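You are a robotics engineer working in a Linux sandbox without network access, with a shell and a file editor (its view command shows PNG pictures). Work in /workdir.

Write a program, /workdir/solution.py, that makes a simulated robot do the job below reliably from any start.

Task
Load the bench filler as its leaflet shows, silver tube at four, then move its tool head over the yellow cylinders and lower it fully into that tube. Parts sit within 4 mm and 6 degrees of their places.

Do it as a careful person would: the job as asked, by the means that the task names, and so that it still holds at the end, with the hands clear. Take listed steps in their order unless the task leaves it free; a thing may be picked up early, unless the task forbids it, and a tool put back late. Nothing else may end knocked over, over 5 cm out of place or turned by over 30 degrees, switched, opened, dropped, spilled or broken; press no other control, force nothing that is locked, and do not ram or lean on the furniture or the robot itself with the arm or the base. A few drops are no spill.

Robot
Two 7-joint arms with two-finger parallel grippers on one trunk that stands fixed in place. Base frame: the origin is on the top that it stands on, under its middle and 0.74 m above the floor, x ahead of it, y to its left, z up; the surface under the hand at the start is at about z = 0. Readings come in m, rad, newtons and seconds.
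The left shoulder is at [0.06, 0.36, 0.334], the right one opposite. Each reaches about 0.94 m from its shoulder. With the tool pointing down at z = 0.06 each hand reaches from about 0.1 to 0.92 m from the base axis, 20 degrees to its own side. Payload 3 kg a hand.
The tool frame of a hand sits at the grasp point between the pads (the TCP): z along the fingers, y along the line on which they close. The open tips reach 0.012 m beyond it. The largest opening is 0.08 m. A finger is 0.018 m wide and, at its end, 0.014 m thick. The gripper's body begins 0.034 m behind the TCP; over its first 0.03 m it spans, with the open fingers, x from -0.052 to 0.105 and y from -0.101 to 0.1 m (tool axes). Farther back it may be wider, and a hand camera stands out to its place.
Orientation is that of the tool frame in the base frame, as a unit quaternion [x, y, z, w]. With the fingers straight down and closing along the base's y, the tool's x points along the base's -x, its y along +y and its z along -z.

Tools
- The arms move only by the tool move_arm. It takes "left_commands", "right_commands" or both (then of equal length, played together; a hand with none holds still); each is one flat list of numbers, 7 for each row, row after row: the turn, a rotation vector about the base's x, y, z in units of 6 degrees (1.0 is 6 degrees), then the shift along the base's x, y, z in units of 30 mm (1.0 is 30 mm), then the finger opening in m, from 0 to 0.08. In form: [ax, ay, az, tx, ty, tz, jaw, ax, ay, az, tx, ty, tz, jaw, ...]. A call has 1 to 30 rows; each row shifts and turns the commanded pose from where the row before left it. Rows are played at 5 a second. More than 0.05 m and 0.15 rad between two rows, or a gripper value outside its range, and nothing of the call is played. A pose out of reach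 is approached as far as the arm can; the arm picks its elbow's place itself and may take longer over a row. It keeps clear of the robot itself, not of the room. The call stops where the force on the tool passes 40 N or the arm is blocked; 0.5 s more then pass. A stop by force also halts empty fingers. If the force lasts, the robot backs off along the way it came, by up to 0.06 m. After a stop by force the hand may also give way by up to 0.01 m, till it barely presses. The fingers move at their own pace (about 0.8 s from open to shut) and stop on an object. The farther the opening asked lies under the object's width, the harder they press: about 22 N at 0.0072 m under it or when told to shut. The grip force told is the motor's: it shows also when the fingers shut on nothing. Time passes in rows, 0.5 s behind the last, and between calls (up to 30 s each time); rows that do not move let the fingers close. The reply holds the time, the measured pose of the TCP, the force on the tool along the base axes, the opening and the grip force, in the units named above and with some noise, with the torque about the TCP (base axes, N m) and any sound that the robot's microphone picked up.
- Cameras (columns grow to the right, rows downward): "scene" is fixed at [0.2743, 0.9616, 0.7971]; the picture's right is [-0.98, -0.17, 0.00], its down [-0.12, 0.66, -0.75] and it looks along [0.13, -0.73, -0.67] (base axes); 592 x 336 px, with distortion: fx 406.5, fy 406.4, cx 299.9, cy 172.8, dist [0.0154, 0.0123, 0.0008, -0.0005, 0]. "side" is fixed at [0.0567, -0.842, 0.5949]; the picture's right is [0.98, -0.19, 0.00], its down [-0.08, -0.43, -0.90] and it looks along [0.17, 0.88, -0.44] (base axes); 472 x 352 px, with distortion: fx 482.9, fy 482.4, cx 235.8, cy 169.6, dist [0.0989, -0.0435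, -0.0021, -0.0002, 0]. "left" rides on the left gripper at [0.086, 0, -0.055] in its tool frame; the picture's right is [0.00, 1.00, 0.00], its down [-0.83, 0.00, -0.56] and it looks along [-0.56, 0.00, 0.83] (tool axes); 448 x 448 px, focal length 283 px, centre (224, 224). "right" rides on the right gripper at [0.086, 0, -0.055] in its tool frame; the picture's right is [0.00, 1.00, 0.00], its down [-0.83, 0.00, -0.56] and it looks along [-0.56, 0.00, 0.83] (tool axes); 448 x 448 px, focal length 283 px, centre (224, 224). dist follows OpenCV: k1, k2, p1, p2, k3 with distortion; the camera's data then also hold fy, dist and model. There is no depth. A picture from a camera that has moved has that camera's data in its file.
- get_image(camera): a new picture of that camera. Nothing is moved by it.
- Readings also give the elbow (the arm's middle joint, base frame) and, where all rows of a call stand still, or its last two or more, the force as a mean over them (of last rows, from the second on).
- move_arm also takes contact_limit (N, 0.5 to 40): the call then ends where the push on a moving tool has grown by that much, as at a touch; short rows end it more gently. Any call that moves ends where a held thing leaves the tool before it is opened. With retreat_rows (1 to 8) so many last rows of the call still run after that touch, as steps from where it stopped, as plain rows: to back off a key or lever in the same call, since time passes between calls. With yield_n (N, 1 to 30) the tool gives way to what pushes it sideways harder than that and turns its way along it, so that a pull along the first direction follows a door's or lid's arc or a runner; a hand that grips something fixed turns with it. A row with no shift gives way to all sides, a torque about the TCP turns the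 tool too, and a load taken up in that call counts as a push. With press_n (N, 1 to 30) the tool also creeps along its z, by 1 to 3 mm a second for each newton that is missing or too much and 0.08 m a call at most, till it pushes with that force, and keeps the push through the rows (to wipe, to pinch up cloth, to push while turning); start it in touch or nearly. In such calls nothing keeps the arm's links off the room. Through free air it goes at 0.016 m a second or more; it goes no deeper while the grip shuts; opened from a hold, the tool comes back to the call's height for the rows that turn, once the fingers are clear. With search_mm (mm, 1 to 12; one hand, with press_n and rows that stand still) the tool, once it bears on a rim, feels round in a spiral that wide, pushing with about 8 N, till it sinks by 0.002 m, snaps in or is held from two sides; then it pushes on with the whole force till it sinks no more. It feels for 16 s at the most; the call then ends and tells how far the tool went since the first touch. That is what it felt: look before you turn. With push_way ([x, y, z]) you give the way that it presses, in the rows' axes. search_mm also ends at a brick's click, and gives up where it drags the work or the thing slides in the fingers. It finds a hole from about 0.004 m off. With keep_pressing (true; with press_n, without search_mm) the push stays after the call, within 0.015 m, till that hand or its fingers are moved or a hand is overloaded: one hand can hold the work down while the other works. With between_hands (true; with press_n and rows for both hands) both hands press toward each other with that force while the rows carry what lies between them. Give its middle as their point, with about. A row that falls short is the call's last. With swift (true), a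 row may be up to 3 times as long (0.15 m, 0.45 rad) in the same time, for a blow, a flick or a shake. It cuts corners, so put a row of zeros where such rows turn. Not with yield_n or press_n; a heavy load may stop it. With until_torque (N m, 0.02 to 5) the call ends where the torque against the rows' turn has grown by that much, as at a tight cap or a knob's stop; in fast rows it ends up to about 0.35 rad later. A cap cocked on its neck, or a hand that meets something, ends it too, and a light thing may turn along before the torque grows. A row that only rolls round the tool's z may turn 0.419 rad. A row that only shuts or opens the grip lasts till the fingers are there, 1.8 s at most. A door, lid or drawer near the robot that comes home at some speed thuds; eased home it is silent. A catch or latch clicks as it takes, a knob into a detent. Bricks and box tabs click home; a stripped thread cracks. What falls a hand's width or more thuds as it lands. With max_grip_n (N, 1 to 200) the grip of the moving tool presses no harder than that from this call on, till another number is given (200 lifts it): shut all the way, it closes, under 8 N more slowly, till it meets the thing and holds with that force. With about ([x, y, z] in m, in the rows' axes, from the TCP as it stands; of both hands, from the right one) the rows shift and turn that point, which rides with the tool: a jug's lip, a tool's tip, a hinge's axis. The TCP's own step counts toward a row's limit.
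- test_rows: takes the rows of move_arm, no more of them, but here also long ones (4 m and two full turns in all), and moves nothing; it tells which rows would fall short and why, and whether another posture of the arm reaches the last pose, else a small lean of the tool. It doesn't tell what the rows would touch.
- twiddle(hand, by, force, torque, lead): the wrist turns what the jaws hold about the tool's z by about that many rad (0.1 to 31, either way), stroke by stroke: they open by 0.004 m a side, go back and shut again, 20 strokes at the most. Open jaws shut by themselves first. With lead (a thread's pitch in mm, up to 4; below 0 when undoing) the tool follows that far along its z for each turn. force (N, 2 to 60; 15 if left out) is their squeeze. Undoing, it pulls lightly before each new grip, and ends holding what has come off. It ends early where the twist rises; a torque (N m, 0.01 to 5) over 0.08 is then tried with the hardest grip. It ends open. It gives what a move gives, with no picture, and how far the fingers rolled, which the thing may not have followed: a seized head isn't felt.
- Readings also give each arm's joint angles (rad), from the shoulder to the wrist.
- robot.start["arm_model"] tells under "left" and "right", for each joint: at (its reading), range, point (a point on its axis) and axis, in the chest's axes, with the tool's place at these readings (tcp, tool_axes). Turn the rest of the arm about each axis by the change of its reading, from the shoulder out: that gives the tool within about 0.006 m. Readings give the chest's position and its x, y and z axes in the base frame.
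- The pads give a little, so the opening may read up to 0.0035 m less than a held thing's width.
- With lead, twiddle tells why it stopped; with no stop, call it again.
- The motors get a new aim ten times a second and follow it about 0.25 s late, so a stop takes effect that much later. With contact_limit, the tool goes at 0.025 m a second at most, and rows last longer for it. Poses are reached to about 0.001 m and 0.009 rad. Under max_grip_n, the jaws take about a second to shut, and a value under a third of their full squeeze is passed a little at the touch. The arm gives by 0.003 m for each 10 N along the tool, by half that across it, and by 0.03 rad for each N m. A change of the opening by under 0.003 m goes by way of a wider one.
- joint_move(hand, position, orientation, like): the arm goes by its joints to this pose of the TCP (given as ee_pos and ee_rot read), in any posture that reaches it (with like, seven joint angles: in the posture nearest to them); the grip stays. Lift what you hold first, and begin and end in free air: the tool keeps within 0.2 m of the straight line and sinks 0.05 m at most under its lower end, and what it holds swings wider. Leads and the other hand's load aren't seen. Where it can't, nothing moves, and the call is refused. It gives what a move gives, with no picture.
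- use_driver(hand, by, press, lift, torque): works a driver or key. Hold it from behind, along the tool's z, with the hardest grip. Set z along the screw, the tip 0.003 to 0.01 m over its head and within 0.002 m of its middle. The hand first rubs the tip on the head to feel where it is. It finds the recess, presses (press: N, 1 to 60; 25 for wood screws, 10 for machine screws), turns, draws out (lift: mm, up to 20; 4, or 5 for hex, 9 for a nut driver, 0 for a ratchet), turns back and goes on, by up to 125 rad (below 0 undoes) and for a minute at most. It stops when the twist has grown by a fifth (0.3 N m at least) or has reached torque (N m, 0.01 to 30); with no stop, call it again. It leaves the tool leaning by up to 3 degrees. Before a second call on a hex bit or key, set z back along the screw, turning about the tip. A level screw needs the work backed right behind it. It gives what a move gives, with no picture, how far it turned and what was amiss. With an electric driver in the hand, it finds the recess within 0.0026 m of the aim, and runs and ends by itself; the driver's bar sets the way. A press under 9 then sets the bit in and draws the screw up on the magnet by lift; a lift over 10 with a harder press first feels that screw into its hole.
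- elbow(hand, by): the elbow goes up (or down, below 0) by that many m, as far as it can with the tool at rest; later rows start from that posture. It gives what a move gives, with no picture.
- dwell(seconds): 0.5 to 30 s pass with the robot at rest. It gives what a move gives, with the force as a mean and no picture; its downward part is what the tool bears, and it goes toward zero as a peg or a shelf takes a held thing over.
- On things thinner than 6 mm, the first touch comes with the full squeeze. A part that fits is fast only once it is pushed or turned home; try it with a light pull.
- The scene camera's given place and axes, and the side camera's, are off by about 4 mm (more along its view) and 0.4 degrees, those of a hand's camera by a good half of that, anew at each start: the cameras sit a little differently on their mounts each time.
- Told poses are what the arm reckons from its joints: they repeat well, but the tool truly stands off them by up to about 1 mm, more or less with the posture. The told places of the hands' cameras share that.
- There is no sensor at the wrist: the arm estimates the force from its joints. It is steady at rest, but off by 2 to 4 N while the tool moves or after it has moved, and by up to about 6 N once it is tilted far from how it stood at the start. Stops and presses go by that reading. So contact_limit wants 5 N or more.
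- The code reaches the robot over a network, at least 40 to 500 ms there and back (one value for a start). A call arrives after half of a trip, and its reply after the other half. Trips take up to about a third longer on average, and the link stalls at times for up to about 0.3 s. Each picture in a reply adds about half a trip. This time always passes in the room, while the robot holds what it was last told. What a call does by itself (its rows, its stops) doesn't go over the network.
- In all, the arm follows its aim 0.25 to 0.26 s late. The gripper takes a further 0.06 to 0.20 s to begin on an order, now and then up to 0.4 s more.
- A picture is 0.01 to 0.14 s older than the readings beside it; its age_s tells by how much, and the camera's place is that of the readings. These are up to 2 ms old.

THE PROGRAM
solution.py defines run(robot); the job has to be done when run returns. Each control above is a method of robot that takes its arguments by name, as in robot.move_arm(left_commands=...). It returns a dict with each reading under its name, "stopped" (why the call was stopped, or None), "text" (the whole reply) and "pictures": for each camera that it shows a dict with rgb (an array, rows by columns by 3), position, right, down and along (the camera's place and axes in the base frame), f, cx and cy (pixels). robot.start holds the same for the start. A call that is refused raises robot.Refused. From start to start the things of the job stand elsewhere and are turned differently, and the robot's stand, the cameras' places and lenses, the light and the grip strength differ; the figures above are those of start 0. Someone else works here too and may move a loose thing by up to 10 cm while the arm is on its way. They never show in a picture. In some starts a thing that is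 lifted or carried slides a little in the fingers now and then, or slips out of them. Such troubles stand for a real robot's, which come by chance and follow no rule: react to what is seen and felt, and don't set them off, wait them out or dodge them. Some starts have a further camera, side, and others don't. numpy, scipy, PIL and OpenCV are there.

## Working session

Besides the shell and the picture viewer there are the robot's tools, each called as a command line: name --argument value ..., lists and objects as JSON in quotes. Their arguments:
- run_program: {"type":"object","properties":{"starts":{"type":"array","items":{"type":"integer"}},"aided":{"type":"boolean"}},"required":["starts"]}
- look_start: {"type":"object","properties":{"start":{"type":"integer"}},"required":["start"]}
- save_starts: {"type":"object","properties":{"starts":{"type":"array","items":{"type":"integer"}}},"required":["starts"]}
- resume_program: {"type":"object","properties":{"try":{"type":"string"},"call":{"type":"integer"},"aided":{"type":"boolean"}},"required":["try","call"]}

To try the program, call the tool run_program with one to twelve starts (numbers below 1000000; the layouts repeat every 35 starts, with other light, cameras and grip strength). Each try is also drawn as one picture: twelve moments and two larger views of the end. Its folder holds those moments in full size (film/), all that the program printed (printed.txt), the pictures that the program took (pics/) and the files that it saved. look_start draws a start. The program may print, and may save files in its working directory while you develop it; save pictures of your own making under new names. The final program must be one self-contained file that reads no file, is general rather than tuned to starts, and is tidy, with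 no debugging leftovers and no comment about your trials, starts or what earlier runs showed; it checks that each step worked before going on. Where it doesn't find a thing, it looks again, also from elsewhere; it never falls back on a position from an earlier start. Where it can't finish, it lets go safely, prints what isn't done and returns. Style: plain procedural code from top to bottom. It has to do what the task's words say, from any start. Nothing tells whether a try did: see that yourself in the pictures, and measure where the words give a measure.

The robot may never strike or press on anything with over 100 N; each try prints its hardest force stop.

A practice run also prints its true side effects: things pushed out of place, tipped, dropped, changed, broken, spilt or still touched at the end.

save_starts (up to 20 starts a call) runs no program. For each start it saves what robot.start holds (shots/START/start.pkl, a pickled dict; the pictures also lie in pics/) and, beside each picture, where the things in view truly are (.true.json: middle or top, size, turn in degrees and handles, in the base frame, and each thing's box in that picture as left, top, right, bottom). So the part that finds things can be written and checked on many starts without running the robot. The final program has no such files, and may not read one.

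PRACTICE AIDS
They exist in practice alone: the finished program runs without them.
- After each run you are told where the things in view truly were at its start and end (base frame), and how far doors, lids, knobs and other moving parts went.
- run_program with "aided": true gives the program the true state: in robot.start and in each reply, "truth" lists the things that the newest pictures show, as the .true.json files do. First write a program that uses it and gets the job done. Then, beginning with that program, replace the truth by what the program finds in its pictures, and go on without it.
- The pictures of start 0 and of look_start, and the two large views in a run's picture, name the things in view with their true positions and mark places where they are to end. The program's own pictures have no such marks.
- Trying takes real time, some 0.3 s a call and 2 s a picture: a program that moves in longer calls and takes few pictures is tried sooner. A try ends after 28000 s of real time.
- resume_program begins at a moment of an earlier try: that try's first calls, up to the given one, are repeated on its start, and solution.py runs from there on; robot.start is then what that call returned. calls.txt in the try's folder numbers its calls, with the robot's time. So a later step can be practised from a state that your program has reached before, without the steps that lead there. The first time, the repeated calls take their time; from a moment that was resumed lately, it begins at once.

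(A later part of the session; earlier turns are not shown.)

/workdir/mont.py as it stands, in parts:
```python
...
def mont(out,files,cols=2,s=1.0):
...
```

```bash
cd /workdir && cat src/c_move.py src/d_plan.py src/exp1.py src/exp2.py src/dbg.py; cat geo.py mont.py tab2.py
```

```text
# ---------------------------------------------------------------- moving

def joints(job, hand):
    return np.array(job["now"][hand + "_joint angles"])


def tool(job, hand):
    now = job["now"]
    return frame(now[hand + "_ee_pos"], Rotation.from_quat(now[hand + "_ee_rot"]).as_matrix())


def opening(job, hand):
    return job["now"][hand + "_gripper_width"]


def force(job, hand):
    return np.array(job["now"][hand + "_contact_force"])


def play(job, hand, rows, **options):
    """Plays rows of (turn, shift) at the hand's set opening; returns why they were stopped."""
    rows = [[*np.degrees(w) / 6, *np.asarray(s) / 0.03, job["jaw"][hand]] for w, s in rows]
    for first in range(0, len(rows), 30):
        flat = np.ravel(rows[first:first + 30]).tolist()
        job["now"] = job["robot"].move_arm(**{hand + "_commands": flat}, **options)
        if job["now"]["stopped"]:
            break
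    return job["now"]["stopped"]


def still(count):
    return [(np.zeros(3), np.zeros(3))] * count


def straight(job, hand, goal, speed=0.1, rest=0, **options):
    """Moves the tool on a straight line; returns why it was stopped, or None."""
    shift, swing = difference(job["aim"][hand], goal)
    count = int(max(length(shift) * 5 / speed, length(swing) / 0.08)) + 1
    stopped = play(job, hand, [(swing / count, shift / count)] * count + still(rest), **options)
    short = length(difference(tool(job, hand), goal)[0]) > 0.008
    job["aim"][hand] = tool(job, hand) if stopped or short else goal
    return stopped


def settle(job, hand, goal, speed=0.05):
    """Moves the tool to a pose in free air and takes out what the arm falls short by."""
    for attempt in range(3):
        shift, swing = difference(tool(job, hand), goal)
        if length(shift) < 0.00035 and length(swing) < 0.004:
            break
        aim = job["aim"][hand]
        if length(shift) > 0.004 and attempt == 0:
            aim = goal
        else:
            aim = frame(aim[:3, 3] + shift, Rotation.from_rotvec(swing).as_matrix() @ aim[:3, :3])
        if straight(job, hand, aim, speed):
            return False
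        log("  settle", 1000 * difference(goal, tool(job, hand))[0], np.degrees(difference(goal, tool(job, hand))[1]).round(2))  #DBG
    return length(difference(tool(job, hand), goal)[0]) < 0.002


def set_jaw(job, hand, width, **options):
    job["jaw"][hand] = width
    play(job, hand, still(2), **options)


def leg_is_free(job, hand, a, b, solids, load):
    """Whether the straight way in the joints keeps its distance; less is asked near tight ends."""
    jaw = max(job["jaw"][hand], opening(job, hand))
    centres, radii = arm_balls(job, hand, np.linspace(a, b, 7), jaw, load)
    way = length(np.diff(centres, axis=0)).sum(axis=0).max()
    for count in (7, int(way / 0.012) + 3):
        t = np.linspace(0, 1, count)
        if count != 7:
            centres, radii = arm_balls(job, hand, a + t[:, None] * (b - a), jaw, load)
        gap = gaps(centres, radii, solids)
        wanted = np.minimum(gap[0] + 0.06 * way * t, gap[-1] + 0.06 * way * (1 - t)) - 0.003
        if np.any(gap < np.minimum(wanted, 0.02)):
            return False
    return True


def detours(job, hand, start, goal):
    """Postures above and beside the way between two postures, and round its two ends."""
    first = tool_at(job, hand, start)
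    shift, swing = difference(first, tool_at(job, hand, goal))
    stops = []
    for t in np.linspace(0, 1, 5):
        asides = [(0, 0), (-0.08, 0), (0.1, 0)] + [(0, -0.07), (0, 0.07)] * (t in (0, 1))
        for aside in asides:
            q = start + t * (goal - start)
            pose = frame(first[:3, 3] + t * shift,
                         Rotation.from_rotvec(t * swing).as_matrix() @ first[:3, :3])
            if length(difference(pose, tool_at(job, hand, q))[1]) > 0.8:
                pose[:3, :3] = tool_at(job, hand, q)[:3, :3]
            for rise in (0, 0.03, 0.07, 0.12, 0.18, 0.25, 0.34):
                track = follow(job, hand, q, [shifted(pose, (*aside, rise))])
                if track is not None:
                    q = track[-1]
                    stops.append(q)
    high = np.linspace(start, goal, 3)
    high[:, 0] += high[:, 2]
    high[:, 1:6] = (-0.5, 0, 2.0, 0, 1.64)
    return np.array([*stops, *high])


def search(job, hand, stops, solids, load):
    """A short free chain of postures from the first stop to the second, or None."""
    half = length((links((stops[:, None] + stops) / 2)[0][6] - links(stops)[0][6]) * [1, 1, 2])
    cost = 0.2 + 0.1 * length(stops[:, None] - stops) + half + half.T
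    before, queue = {}, [(0.0, 0.0, 0, 0)]
    while queue and 1 not in before:
        _, spent, i, j = heapq.heappop(queue)
        if j in before or j and not leg_is_free(job, hand, stops[i], stops[j], solids, load):
            continue
        before[j] = i
        nearest = np.argsort(cost[j])
        for k in {1, *nearest[:20], *nearest[20:80:3]} - set(before):
            heapq.heappush(queue, (spent + cost[j, k] + 1.2 * cost[k, 1], spent + cost[j, k], j, k))
    if 1 not in before:
        return None
    chain, way = [1], []
    while chain[0] != 0:
        chain.insert(0, before[chain[0]])
    while len(chain) > 1:
        skip = next(k for k in range(len(chain) - 1, 0, -1) if k == 1 or (
            cost[chain[0], chain[k]] < cost[chain[:k], chain[1:k + 1]].sum()
            and leg_is_free(job, hand, stops[chain[0]], stops[chain[k]], solids, load)))
        chain = chain[skip:]
        way.append(stops[chain[0]])
    return way


def route(job, hand, goal, solids, load):
    """Postures to pass through on a free way to the goal posture, or None."""
    start = joints(job, hand)
    path = links(np.linspace(start, goal, 3))[0][6]
    direct = load is None or length(path[1] - (path[0] + path[2]) / 2) < 0.05
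    if direct and leg_is_free(job, hand, start, goal, solids, load):
        return [goal]
    stops = detours(job, hand, start, goal)
    for _ in range(3):
        stops = stops[np.isfinite(strain(job, stops))
                      & (clearance(job, hand, stops, solids, opening(job, hand), load) > 0.012)]
        everywhere = np.array([start, goal, *stops])
        way = search(job, hand, everywhere, solids, load)
        if way is not None:
            return way
        more = job["random"].choice(everywhere, 150) + job["random"].normal(0, 0.25, (150, 7))
        stops = np.vstack([stops, more])
    return None


def swing_to(job, hand, q, splits=3):
    """Moves an arm by its joints, in shorter legs where a long one sags or is refused."""
    path = links(np.linspace(joints(job, hand), q, 9))[0][6]
    sags = (path[:, 2].min() < path[[0, -1], 2].min() - 0.03
            or length(path - np.linspace(path[0], path[-1], 9)).max() > 0.15)
    if not sags:
        aim = tool_at(job, hand, q)
        try:
            job["now"] = job["robot"].joint_move(
                hand=hand, position=aim[:3, 3].tolist(), like=q.tolist(),
                orientation=Rotation.from_matrix(aim[:3, :3]).as_quat().tolist())
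            log(" jm", hand, aim[:3, 3], "qerr %.3f" % np.abs(joints(job, hand) - q).max())  #DBG
            there = not job["now"]["stopped"] and length(difference(tool(job, hand), aim)[0]) < 0.008
            job["aim"][hand] = aim if there else tool(job, hand)
            return there
        except job["robot"].Refused:
            pass
    return (splits > 0 and swing_to(job, hand, (joints(job, hand) + q) / 2, splits - 1)
            and swing_to(job, hand, q, splits - 1))


def travel(job, hand, goal, load=None):
    """Takes an arm round the obstacles to a posture; returns whether it got there."""
    stops = route(job, hand, goal, obstacles(job, hand), load)
    if stops is None: log("no route", hand, joints(job, hand), goal)  #DBG
    return stops is not None and all(swing_to(job, hand, q) for q in stops)


# ---------------------------------------------------------------- choosing grips

GRIP_HEIGHT = {"holder": 0.058, "tube": 0.102}
WIDTH = {"holder": 2 * HOLDER_RADIUS, "tube": 2 * NECK_RADIUS}
PICK_JAW = {"holder": 0.068, "tube": 0.042}
PUT_JAW = {"holder": 0.06, "tube": 0.04}
PICK_RISE = {"holder": 0.045, "tube": 0.045}
PUT_RISE = {"holder": 0.03, "tube": 0.07}
SPINS = np.arange(0, 360, 15)
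SYMMETRY = {"holder": 90, "tube": 15}


def stances(job, hand, poses, solids, jaw, sweep):
    """Free postures for any of the tool poses: for each, the pose's index, its angles, its cost."""
    index, found = [], []
    for k, pose in enumerate(poses):
        q = postures(job, hand, pose)
        q = q[strain(job, q) < strain(job, q[:1]) + 1.5]
        q = q[np.sort(np.unique(np.round(q[:, [2, 4]] / 0.45), axis=0, return_index=True)[1])][:12]
        index += [k] * len(q)
        found.append(q)
    index, q = np.array(index, int), np.vstack(found)
    if not len(q):
        return index, q, np.zeros(0)
    gap = clearance(job, hand, q, solids, jaw, sweep=sweep)
    cost = strain(job, q) + 4 * np.maximum(0, 1 - gap / 0.014) ** 2 + 0.5 * (1 - gap / 0.03) ** 2
    free = gap > 0.002
    return index[free], q[free], cost[free]


def plan_pick(job, part, target, hands=HANDS):
    """The easiest hand, tool pose and posture to take a part so that it can go to the target."""
    kind, options = part["kind"], []
    leans = (-20, -10, 0, 10, 20) if tilt(part["pose"]) < 0.5 else (-75, -65, 35, 45, 55)
    for hand, lean in itertools.product(hands, leans):
        solids = obstacles(job, hand, [part["name"]])
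        grips = [frame(UP * GRIP_HEIGHT[kind], pointing(spin, lean)) for spin in SPINS]
        i, from_q, from_cost = stances(job, hand, part["pose"] @ grips, solids,
                                       PICK_JAW[kind], UP * PICK_RISE[kind])
        if not len(i):
            continue
        j, to_q, to_cost = stances(job, hand, target @ grips, solids,
                                   PUT_JAW[kind], UP * PUT_RISE[kind])
        if not len(j):
            continue
        onward = to_cost + 0.3 * length(from_q[:, None] - to_q)
        onward[(SPINS[i, None] - SPINS[j]) % SYMMETRY[kind] != 0] = np.inf
        cost = from_cost + onward.min(axis=1) + min(abs(lean), 30) / 80
        options += [(cost[k], hand, part["pose"] @ grips[i[k]], from_q[k], lean)
                    for k in np.argsort(cost)[:5] if np.isfinite(cost[k])]
    for cost, hand, pose, q, lean in sorted(options, key=lambda option: option[0]):
        track = follow(job, hand, q, [shifted(pose, UP * PICK_RISE[kind] * s) for s in (0.5, 1)])
        if track is not None:
            log("pick plan", part["name"], hand, "cost %.2f" % cost, "lean", lean, "yaw %.0f" % np.degrees(np.arctan2(-pose[0, 1], pose[1, 1])), q.round(2))  #DBG
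            return {"hand": hand, "pose": pose, "q": q, "hover": track[-1], "cost": cost}
    return None


def plan_put(job, hand, part, grip, target):
    """The easiest tool pose and posture that bring a held part to the target."""
    kind = part["kind"]
    poses = [target @ frame(rot=turn(2, np.radians(spin))) @ inverse(grip)
             for spin in range(0, 360, SYMMETRY[kind])]
    index, q, cost = stances(job, hand, poses, obstacles(job, hand, [part["name"]]),
                             PUT_JAW[kind], UP * PUT_RISE[kind])
    for k in np.argsort(cost + 0.3 * length(q - joints(job, hand))):
        pose = poses[index[k]]
        track = follow(job, hand, q[k], [shifted(pose, UP * PUT_RISE[kind] * s) for s in (0.5, 1)])
        if track is not None:
            log("put plan cost %.2f" % cost[k], "yaw %.0f" % np.degrees(np.arctan2(-pose[0, 1], pose[1, 1])), q[k].round(2))  #DBG
            return pose, q[k]
    return None


def best_grip(job, hand, T, h, leans, jaw, solids, spins=range(0,360,15), rise=0.06):
    out=[]
    for lean in leans:
        for spin in spins:
            G=frame((0,0,h),pointing(spin,lean)); Q=postures(job,hand,T@G)[:40:2]
            if not len(Q): continue
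            gap=clearance(job,hand,Q,solids,jaw,sweep=UP*rise)
            c=strain(job,Q)+3*np.maximum(0,1-gap/0.02)**2+(lean/40)**2+np.where(gap<0.003,np.inf,0)
            k=np.argmin(c)
            if np.isfinite(c[k]): out.append((c[k],lean,spin,Q[k],gap[k]))
    return sorted(out,key=lambda o:o[0])
def snap(job,c): return job['robot'].get_image(camera=c)
def rep(job,hand,name,goal=None):
    T=tool(job,hand); log(name,T[:3,3],'F',force(job,hand),job['now'][hand+'_torque'],'w',opening(job,hand),job['now'][hand+'_grip_force'],*(() if goal is None else ('err',1000*difference(goal,T)[0],np.degrees(difference(goal,T)[1]).round(2))))
def near(r,p):
    t=min(r['truth']['things'] if isinstance(r['truth'],dict) else r['truth'],key=lambda t:length(np.array(t['centre'])-p)); log('truth',[v for k,v in t.items() if k not in('box','size')])
def carry(job,part,target,hands=HANDS):
    kind=part['kind']; h=0.06 if kind=='holder' else 0.082; jaw=0.07 if kind=='holder' else 0.045
    rise=0.05 if kind=='holder' else 0.065
    t0=time.process_time(); plan=plan_pick(job,part,target,hands); hand=plan['hand']; pick=plan['pose']; log('t',time.process_time()-t0); a=[0,0,0,plan['q']]
    set_jaw(job,hand,jaw)
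    q=follow(job,hand,a[3],[shifted(pick,UP*0.045)])[-1]; assert travel(job,hand,q)
    r=snap(job,hand); near(r,pick[:3,3])
    straight(job,hand,pick,0.06); rep(job,hand,'at',pick)
    set_jaw(job,hand,0); rep(job,hand,'shut',pick); r=snap(job,hand); near(r,pick[:3,3])
    grip=inverse(tool(job,hand))@part['pose']; part['pose']=None
    straight(job,hand,shifted(pick,UP*0.045),0.06); rep(job,hand,'up')
    put,qb=plan_put(job,hand,part,grip,target)
    q=follow(job,hand,qb,[shifted(put,UP*(0.02 if kind=='holder' else 0.075))])[-1]; assert travel(job,hand,q,load=part_balls(kind,grip))
    settle(job,hand,tool_at(job,hand,q)); rep(job,hand,'hover'); r=snap(job,hand); near(r,tool(job,hand)[:3,3]-UP*.03)
    straight(job,hand,shifted(put,-UP*0.02),0.025,contact_limit=6); rep(job,hand,'down',put); r=snap(job,hand); near(r,put[:3,3])
    set_jaw(job,hand,jaw-0.01)
    straight(job,hand,shifted(tool(job,hand),UP*0.03)); r=snap(job,hand); near(r,put[:3,3])
    part['pose']=target
    return hand
def run(robot):
    d=robot.start
    job=dict(robot=robot,now=d,shoulder={h:np.array(d['arm_model'][h]['point'][0])+d['chest position'] for h in HANDS},range=np.array(d['arm_model']['left']['range']),filler=frame((0.3605,0.55-0.253,0)),carriage=0.253,lowered=0,parts=[],jaw=dict(left=.08,right=.08))
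    for i,(p,y) in enumerate([([0.298, -0.018], -108.0),([0.429, 0.0], -84.0),([0.082, 0.204], -112.0), ([0.166, 0.02], -126.0), ([0.384, -0.098], 4.0)]):
        job['parts'].append(dict(name='h%d'%i,kind='holder',pose=frame((*p,0),turn(2,np.radians(y)))))
    for i in range(5): job['parts'].append(dict(name='t%d'%i,kind='tube',pose=frame((0.239+0.058*i,0.67,0.005))))
    job['aim']={h:tool(job,h) for h in HANDS}
    def park(h):
        assert travel(job,h,postures(job,h,frame((0.35,0.7*(1 if h=='left' else -1),0.45),pointing(45 if h=='left' else -45)))[0])
    park('right')
    nest=lambda n,z:job['filler']@frame((0,NEST_Y[n],z))
    carry(job,job['parts'][0],nest(1,NEST_FLOOR),['left'])
    carry(job,job['parts'][1],nest(4,NEST_FLOOR),['left'])
    carry(job,job['parts'][7],nest(1,NEST_FLOOR+BORE_FLOOR),['left'])
    carry(job,job['parts'][6],nest(4,NEST_FLOOR+BORE_FLOOR),['left'])
    hand='left'
    K=frame((0.414,0.55,0.309),pointing(0)); set_jaw(job,hand,0.06)
    assert travel(job,hand,postures(job,hand,shifted(K,UP*0.05))[0]); snap(job,hand)
    straight(job,hand,K,0.06); set_jaw(job,hand,0); rep(job,hand,'knob',K); snap(job,hand)
    for y in list(np.arange(0.01,0.12,0.01))+[0.2,0.3,0.315,0.32,0.324,0.328]:
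        G=shifted(K,(0,-y,0)); straight(job,hand,G,0.06); rep(job,hand,'slide',G)
    set_jaw(job,hand,0.06); straight(job,hand,shifted(G,UP*.06)); r=snap(job,hand); near(r,np.array([.415,.223,.182]))
    job['carriage']=-0.075
    park('left'); hand='right'
    H=frame((0.31,0.223,0.209)); S=obstacles(job,hand,['handle'])
    A=best_grip(job,hand,H,0,(20,30,40,50,60),0.05,S,[0],0); log(A)
    a=A[0]; G=H@frame((0,0,0),pointing(0,a[1])); set_jaw(job,hand,0.05)
    assert travel(job,hand,follow(job,hand,a[3],[G@frame((0,0,-0.06))])[-1]); snap(job,hand)
    straight(job,hand,G,0.06); snap(job,hand); set_jaw(job,hand,0); rep(job,hand,'handle',G)
    for z in np.arange(0.005,0.046,0.005):
        straight(job,hand,shifted(G,-UP*z),0.025,contact_limit=15); rep(job,hand,'lower',shifted(G,-UP*z))
    r=snap(job,hand); near(r,np.array([.361,.223,.22]))
    set_jaw(job,hand,0.05); straight(job,hand,tool(job,hand)@frame((0,0,-0.06))); robot.dwell(seconds=3); r=snap(job,hand); near(r,np.array([.361,.223,.22]))
def best_grip(job, hand, T, h, leans, jaw, solids, spins=range(0,360,15), rise=0.06):
    out=[]
    for lean in leans:
        for spin in spins:
            G=frame((0,0,h),pointing(spin,lean)); Q=postures(job,hand,T@G)[:40:2]
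            if not len(Q): continue
            gap=clearance(job,hand,Q,solids,jaw,sweep=UP*rise)
            c=strain(job,Q)+3*np.maximum(0,1-gap/0.02)**2+(lean/40)**2+np.where(gap<0.003,np.inf,0)
            k=np.argmin(c)
            if np.isfinite(c[k]): out.append((c[k],lean,spin,Q[k],gap[k]))
    return sorted(out,key=lambda o:o[0])
def snap(job,c): return job['robot'].get_image(camera=c)
def rep(job,hand,name,goal=None):
    T=tool(job,hand); log(name,T[:3,3],'F',force(job,hand),job['now'][hand+'_torque'],'w',opening(job,hand),job['now'][hand+'_grip_force'],*(() if goal is None else ('err',1000*difference(goal,T)[0],np.degrees(difference(goal,T)[1]).round(2))))
def near(r,p):
    t=min(r['truth']['things'] if isinstance(r['truth'],dict) else r['truth'],key=lambda t:length(np.array(t['centre'])-p)); log('truth',[v for k,v in t.items() if k not in('box','size')])
def carry(job,part,target,hands=HANDS):
    kind=part['kind']; h=0.06 if kind=='holder' else 0.082; jaw=0.07 if kind=='holder' else 0.045
    rise=0.05 if kind=='holder' else 0.065
    t0=time.process_time(); plan=plan_pick(job,part,target,hands); hand=plan['hand']; pick=plan['pose']; log('t',time.process_time()-t0); a=[0,0,0,plan['q']]
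    set_jaw(job,hand,jaw)
    q=follow(job,hand,a[3],[shifted(pick,UP*0.045)])[-1]; assert travel(job,hand,q)
    r=snap(job,hand); near(r,pick[:3,3])
    straight(job,hand,pick,0.06); rep(job,hand,'at',pick)
    set_jaw(job,hand,0); rep(job,hand,'shut',pick); r=snap(job,hand); near(r,pick[:3,3])
    grip=inverse(tool(job,hand))@part['pose']; part['pose']=None
    straight(job,hand,shifted(pick,UP*0.045),0.06); rep(job,hand,'up')
    put,qb=plan_put(job,hand,part,grip,target)
    q=follow(job,hand,qb,[shifted(put,UP*(0.02 if kind=='holder' else 0.075))])[-1]; assert travel(job,hand,q,load=part_balls(kind,grip))
    settle(job,hand,tool_at(job,hand,q)); rep(job,hand,'hover'); r=snap(job,hand); near(r,tool(job,hand)[:3,3]-UP*.03)
    straight(job,hand,shifted(put,-UP*0.02),0.025,contact_limit=6); rep(job,hand,'down',put); r=snap(job,hand); near(r,put[:3,3])
    set_jaw(job,hand,jaw-0.01)
    straight(job,hand,shifted(tool(job,hand),UP*0.03)); r=snap(job,hand); near(r,put[:3,3])
    part['pose']=target
    return hand
def run(robot):
    d=robot.start
    job=dict(robot=robot,now=d,shoulder={h:np.array(d['arm_model'][h]['point'][0])+d['chest position'] for h in HANDS},range=np.array(d['arm_model']['left']['range']),filler=frame((0.36,0.55-0.255,0)),carriage=-0.076,random=np.random.default_rng(0),lowered=0,parts=[],jaw=dict(left=.08,right=.08))
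    for i,(p,y) in enumerate([([0.298, -0.018], -108.0),([0.429, 0.0], -84.0),([0.082, 0.204], -112.0), ([0.166, 0.02], -126.0), ([0.384, -0.098], 4.0)]):
        job['parts'].append(dict(name='h%d'%i,kind='holder',pose=frame((*p,0),turn(2,np.radians(y)))))
    for i in range(5): job['parts'].append(dict(name='t%d'%i,kind='tube',pose=frame((0.239+0.058*i,0.67,0.005))))
    job['aim']={h:tool(job,h) for h in HANDS}
    def park(h):
        assert travel(job,h,postures(job,h,frame((0.35,0.7*(1 if h=='left' else -1),0.45),pointing(45 if h=='left' else -45)))[0])
    job['parts']=[]
    best=[]
    for hand in HANDS:
        poses=[frame((0.305,0.219,0.22),pointing(yaw,lean))@frame((0,0,-0.014)) for yaw in range(0,360,15) for lean in (-35,-25,-15,0,15,25,35)]
        i,q,c=stances(job,hand,poses,obstacles(job,hand,['handle']),0,UP*0.03)
        if len(i): k=np.argmin(c); best.append((c[k],hand,poses[i[k]],q[k])); log(hand,c[k],i[k]//7*15,i[k]%7)
    c,hand,G,q=min(best,key=lambda b:b[0])
    assert travel(job,hand,follow(job,hand,q,[shifted(G,UP*0.03)])[-1]); snap(job,hand); set_jaw(job,hand,0); snap(job,hand)
    for z in np.arange(-0.005,0.051,0.005):
        st=straight(job,hand,shifted(G,-UP*z),0.025,contact_limit=15); rep(job,hand,'lower %.3f'%z)
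        if st: break
    r=snap(job,hand); near(r,np.array([.361,.223,.22]))
    straight(job,hand,shifted(G,UP*0.03));set_jaw(job,hand,0.08); robot.dwell(seconds=3); r=snap(job,hand); near(r,np.array([.361,.223,.22]))


# ---- development wrapper
import pickle, time, traceback
np.set_printoptions(precision=4, suppress=True, linewidth=200)
_LOG = []
_PICS = []
_STATE = {"n": 0, "clock": 0}
def log(*a):
    _LOG.append("[%d %.0f p%d] " % (_STATE["n"], _STATE["clock"], len(_PICS) - 1) + " ".join(str(x) for x in a))
def note(**kw):
    _PICS[-1].setdefault("notes", []).append(kw)
class _Proxy:
    def __init__(self, robot):
        self._r = robot; self.start = robot.start; self.Refused = robot.Refused; self.last = robot.start
    def __getattr__(self, name):
        def f(**kw):
            try:
                r = getattr(self._r, name)(**kw)
            except self.Refused as e:
                log("REFUSED", name, e); raise
            _STATE["n"] += 1
            if "clock" in r:
                self.last = r; _STATE["clock"] = r["clock"]
                extra = [l for l in r["text"].split("\n") if not l.startswith(("clock", "left_", "right_", "chest", "left joints", "right joints"))]
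                if extra or r["stopped"]: log("TEXT", name, r["stopped"], extra)
            for c, p in r["pictures"].items():
                _PICS.append(dict(cam=c, pic=p, truth=r.get("truth"), n=_STATE["n"], now={k: v for k, v in self.last.items() if k not in ("pictures", "text", "truth")}))
            return r
        return f
_run = run
def run(robot):
    t = time.process_time()
    try:
        _run(_Proxy(robot))
    except Exception:
        log(traceback.format_exc()); print(traceback.format_exc()[-600:])
    log("cpu %.0f" % (time.process_time() - t))
    open("log.txt", "w").write("\n".join(_LOG) + "\n")
    pickle.dump(_PICS, open("P.pkl", "wb"))
import numpy as np,cv2,pickle
def ray(p,u,v):
    d=p['along']+p['right']*(u-p['cx'])/p['f']+p['down']*(v-p['cy'])/p.get('fy',p['f']); return d/np.linalg.norm(d)
def tri(obs):
    A=np.zeros((3,3));b=np.zeros(3)
    for p,u,v in obs:
        d=ray(p,u,v);M=np.eye(3)-np.outer(d,d);A+=M;b+=M@p['position']
    x=np.linalg.solve(A,b)
    return x,[round(1000*np.linalg.norm(np.cross(ray(p,u,v),x-p['position'])),1) for p,u,v in obs]
def plane(p,u,v,ax,val):
    d=ray(p,u,v);return p['position']+d*(val-p['position'][ax])/d[ax]
def proj(p,X):
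    D=np.asarray(X)-p['position'];z=D@p['along']
    return np.stack([p['cx']+p['f']*(D@p['right'])/z,p['cy']+p.get('fy',p['f'])*(D@p['down'])/z],-1)
def ortho(p,ax,val,a,b,res=0.0003,grid=0.01):
    # a: horizontal (axis,from,to)  b: vertical
    n=int(abs(a[2]-a[1])/res);m=int(abs(b[2]-b[1])/res)
    X=np.zeros((m,n,3));X[...,ax]=val
    X[...,a[0]]=np.linspace(a[1],a[2],n)[None];X[...,b[0]]=np.linspace(b[1],b[2],m)[:,None]
    uv=proj(p,X).astype(np.float32)-0.5
    I=cv2.remap(p['rgb'][...,::-1].copy(),uv[...,0],uv[...,1],cv2.INTER_CUBIC)
    J=I.copy()
    for t in np.arange(np.ceil(min(a[1:])/grid),max(a[1:])/grid)*grid:
        u=int((t-a[1])/(a[2]-a[1])*(n-1));cv2.line(J,(u,0),(u,m),(0,255,0),1)
        if round(t/grid)%2==0:
            for K in (I,J):cv2.putText(K,'%d'%round(t*1000),(u+2,12),0,0.4,(0,0,255),1)
    for t in np.arange(np.ceil(min(b[1:])/grid),max(b[1:])/grid)*grid:
        u=int((t-b[1])/(b[2]-b[1])*(m-1));cv2.line(J,(0,u),(n,u),(0,255,0),1)
        for K in (I,J):cv2.putText(K,'%d'%round(t*1000),(0,u-2),0,0.4,(0,0,255),1)
    return cv2.addWeighted(I,0.75,J,0.25,0)
import sys,cv2,numpy as np
def mont(out,files,cols=2,s=1.0):
    ims=[cv2.imread(f) if isinstance(f,str) else f for f in files]
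    ims=[cv2.resize(i,None,fx=s,fy=s,interpolation=cv2.INTER_CUBIC) for i in ims]
    H=max(i.shape[0] for i in ims);W=max(i.shape[1] for i in ims)
    rows=(len(ims)+cols-1)//cols
    M=np.zeros((rows*H,cols*W,3),np.uint8)
    for k,i in enumerate(ims):
        M[k//cols*H:k//cols*H+i.shape[0],k%cols*W:k%cols*W+i.shape[1]]=i
    cv2.imwrite(out,M)
if __name__=='__main__':
    mont(sys.argv[1],sys.argv[4:],int(sys.argv[2]),float(sys.argv[3]))
import json,glob,pickle,sys,numpy as np
def truth(s):
    T={}
    for f in glob.glob(f'shots/{s}/pics/*.true.json'):
        for t in json.load(open(f))['things']:
            T[(t['name'],tuple(t['centre']))]=t
    return list(T.values())
if __name__=='__main__':
  allY=[]
  for s in range(35):
    T=truth(s)
    d=pickle.load(open(f'shots/{s}/start.pkl','rb'))
    Y=np.array([t['centre'][:2] for t in T if 'yellow cyl' in t['name']])
    tb=sorted([(t['centre'][:2],t['name'].split()[1][0]) for t in T if 'tube' in t['name']])
    ry=tb[0][0][1]
    D=np.linalg.norm(Y[:,None]-Y[None],axis=2)+np.eye(5)
    allY.append(Y)
    print(s,'L',np.round(d['left_ee_pos'],2),'R',np.round(d['right_ee_pos'],2),tb[0][0],''.join(t[1] for t in tb),'Yx',Y[:,0].min(),Y[:,0].max(),'Yy',Y[:,1].min(),Y[:,1].max(),'mind %.3f'%D.min(),[t['centre'][:2] for t in T if 'leaf' in t['name']], np.round(d['left_ee_rot'],1))
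```

```bash
cd /workdir && ls runs runs/004_start3 runs/010_start3 v | head -120; python -c "
import pickle
P=pickle.load(open('runs/004_start3/P.pkl','rb'))
for p in P: print(p[0],p[1],p[2]['position'].round(3),p[2]['along'].round(2), list(p[2].keys()) if p is P[0] else '')
"; cat shots/3/pics/*left.true.json | head -c 1500
```

```text
runs:
003_start3
004_start3
005_start3
006_start3
007_start3
008_start3
009_start3
010_start3
011_start3

runs/004_start3:
P.pkl
calls.txt
film
film.png
pics
printed.txt
solution.py

runs/010_start3:
P.pkl
calls.txt
film
film.png
log.txt
pics
printed.txt
solution.py

v:
a.png
b.png
c.png
d.png
 left [0.376 0.164 0.362] [ 0.81 -0.   -0.58] ['position', 'right', 'down', 'along', 'f', 'cx', 'cy', 'age_s', 'rgb']
 left [0.528 0.294 0.281] [ 0.76 -0.   -0.65] 
 left [0.529 0.163 0.281] [ 0.76  0.   -0.65] 
 left [0.528 0.034 0.282] [ 0.76  0.   -0.65] 
 left [0.472 0.294 0.204] [ 0.76  0.   -0.65] 
 left [0.473 0.163 0.205] [ 0.75 -0.   -0.66] 
 left [0.472 0.034 0.203] [ 0.76 -0.   -0.65] 
 left [0.33 0.2  0.5 ] [ 0.16  0.01 -0.99] 
 left [0.33  0.45  0.549] [ 0.16  0.   -0.99] 
 left [0.33  0.669 0.499] [ 0.16  0.   -0.99] 
 left [0.25  0.3   0.499] [ 0.56  0.   -0.83] 
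 left [0.25 0.3  0.25] [ 0.56 -0.   -0.83] 
 left [0.28  0.299 0.15 ] [ 0.56  0.   -0.83] 
 left [0.279 0.2   0.15 ] [ 0.56 -0.   -0.83] 
 left [0.355 0.25  0.298] [ 0.    0.56 -0.83] 
 left [0.354 0.3   0.269] [-0.    0.94 -0.35] 
 side [ 0.092 -0.668  0.599] [ 0.21  0.87 -0.45] 
 scene [0.221 0.989 0.936] [-0.03 -0.64 -0.77] 
 left [0.27  0.314 0.287] [ 0.32  0.83 -0.45] 
{"time_s": 0.0, "things": [{"name": "small yellow cylinder", "centre": [0.082, 0.204, 0.035], "size": [0.056, 0.056, 0.07], "yaw": -112.0, "tilt": 0, "foot_top_z": [0.0, 0.07]}, {"name": "short black tube", "centre": [0.239, 0.67, 0.063], "size": [0.026, 0.026, 0.115], "yaw": -90.0, "tilt": 0, "foot_top_z": [0.005, 0.12]}, {"name": "small yellow cylinder", "centre": [0.166, 0.02, 0.035], "size": [0.056, 0.056, 0.07], "yaw": -126.0, "tilt": 0, "foot_top_z": [0.0, 0.07]}, {"name": "short black tube", "centre": [0.471, 0.67, 0.063], "size": [0.026, 0.026, 0.115], "yaw": -90.0, "tilt": 0, "foot_top_z": [0.005, 0.12]}, {"name": "small yellow cylinder", "centre": [0.298, -0.018, 0.035], "size": [0.056, 0.056, 0.07], "yaw": -108.0, "tilt": 0, "foot_top_z": [0.0, 0.07]}, {"name": "short black tube", "centre": [0.355, 0.67, 0.063], "size": [0.026, 0.026, 0.115], "yaw": -90.0, "tilt": 0, "foot_top_z": [0.005, 0.12]}, {"name": "small yellow cylinder", "centre": [0.384, -0.098, 0.035], "size": [0.056, 0.056, 0.07], "yaw": 4.0, "tilt": 0, "foot_top_z": [0.0, 0.07]}, {"name": "short silver tube", "centre": [0.297, 0.67, 0.063], "size": [0.026, 0.026, 0.115], "yaw": -90.0, "tilt": 0, "foot_top_z": [0.005, 0.12]}, {"name": "small yellow cylinder", "centre": [0.429, 0.0, 0.035], "size": [0.056, 0.056, 0.07], "yaw": -84.0, "tilt": 0, "foot_top_z": [0.0, 0.07], "box": [0, 79, 6, 92]}, {"name": "short black tube", "centre":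 [0.413, 0.67, 0.063], "size": [0.026, 0.026, 0.115], "yaw": -90.0, "tilt
```

View /workdir/start0/pics/000_scene.png

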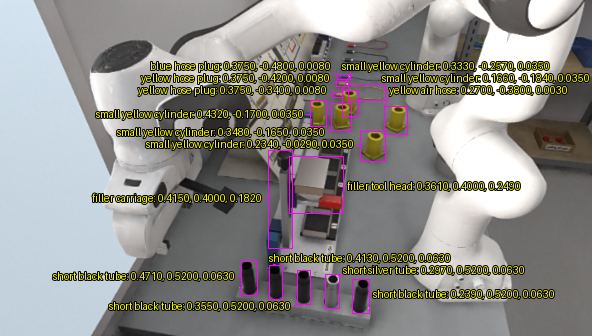

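```bash
cd /workdir && python -c "
import pickle,numpy as np
from mont import mont
P=pickle.load(open('runs/004_start3/P.pkl','rb'))
Q=pickle.load(open('runs/010_start3/P.pkl','rb'))
print(len(Q))
ims=[P[i][2]['rgb'] for i in (7,9,11)]+[Q[i]['pic']['rgb'] for i in (0,1,2,3,4,7)]
mont('v/a.png',[np.ascontiguousarray(i[::-1,::-1,::-1]) for i in ims],3,1.0)
"
```

```text
23
```

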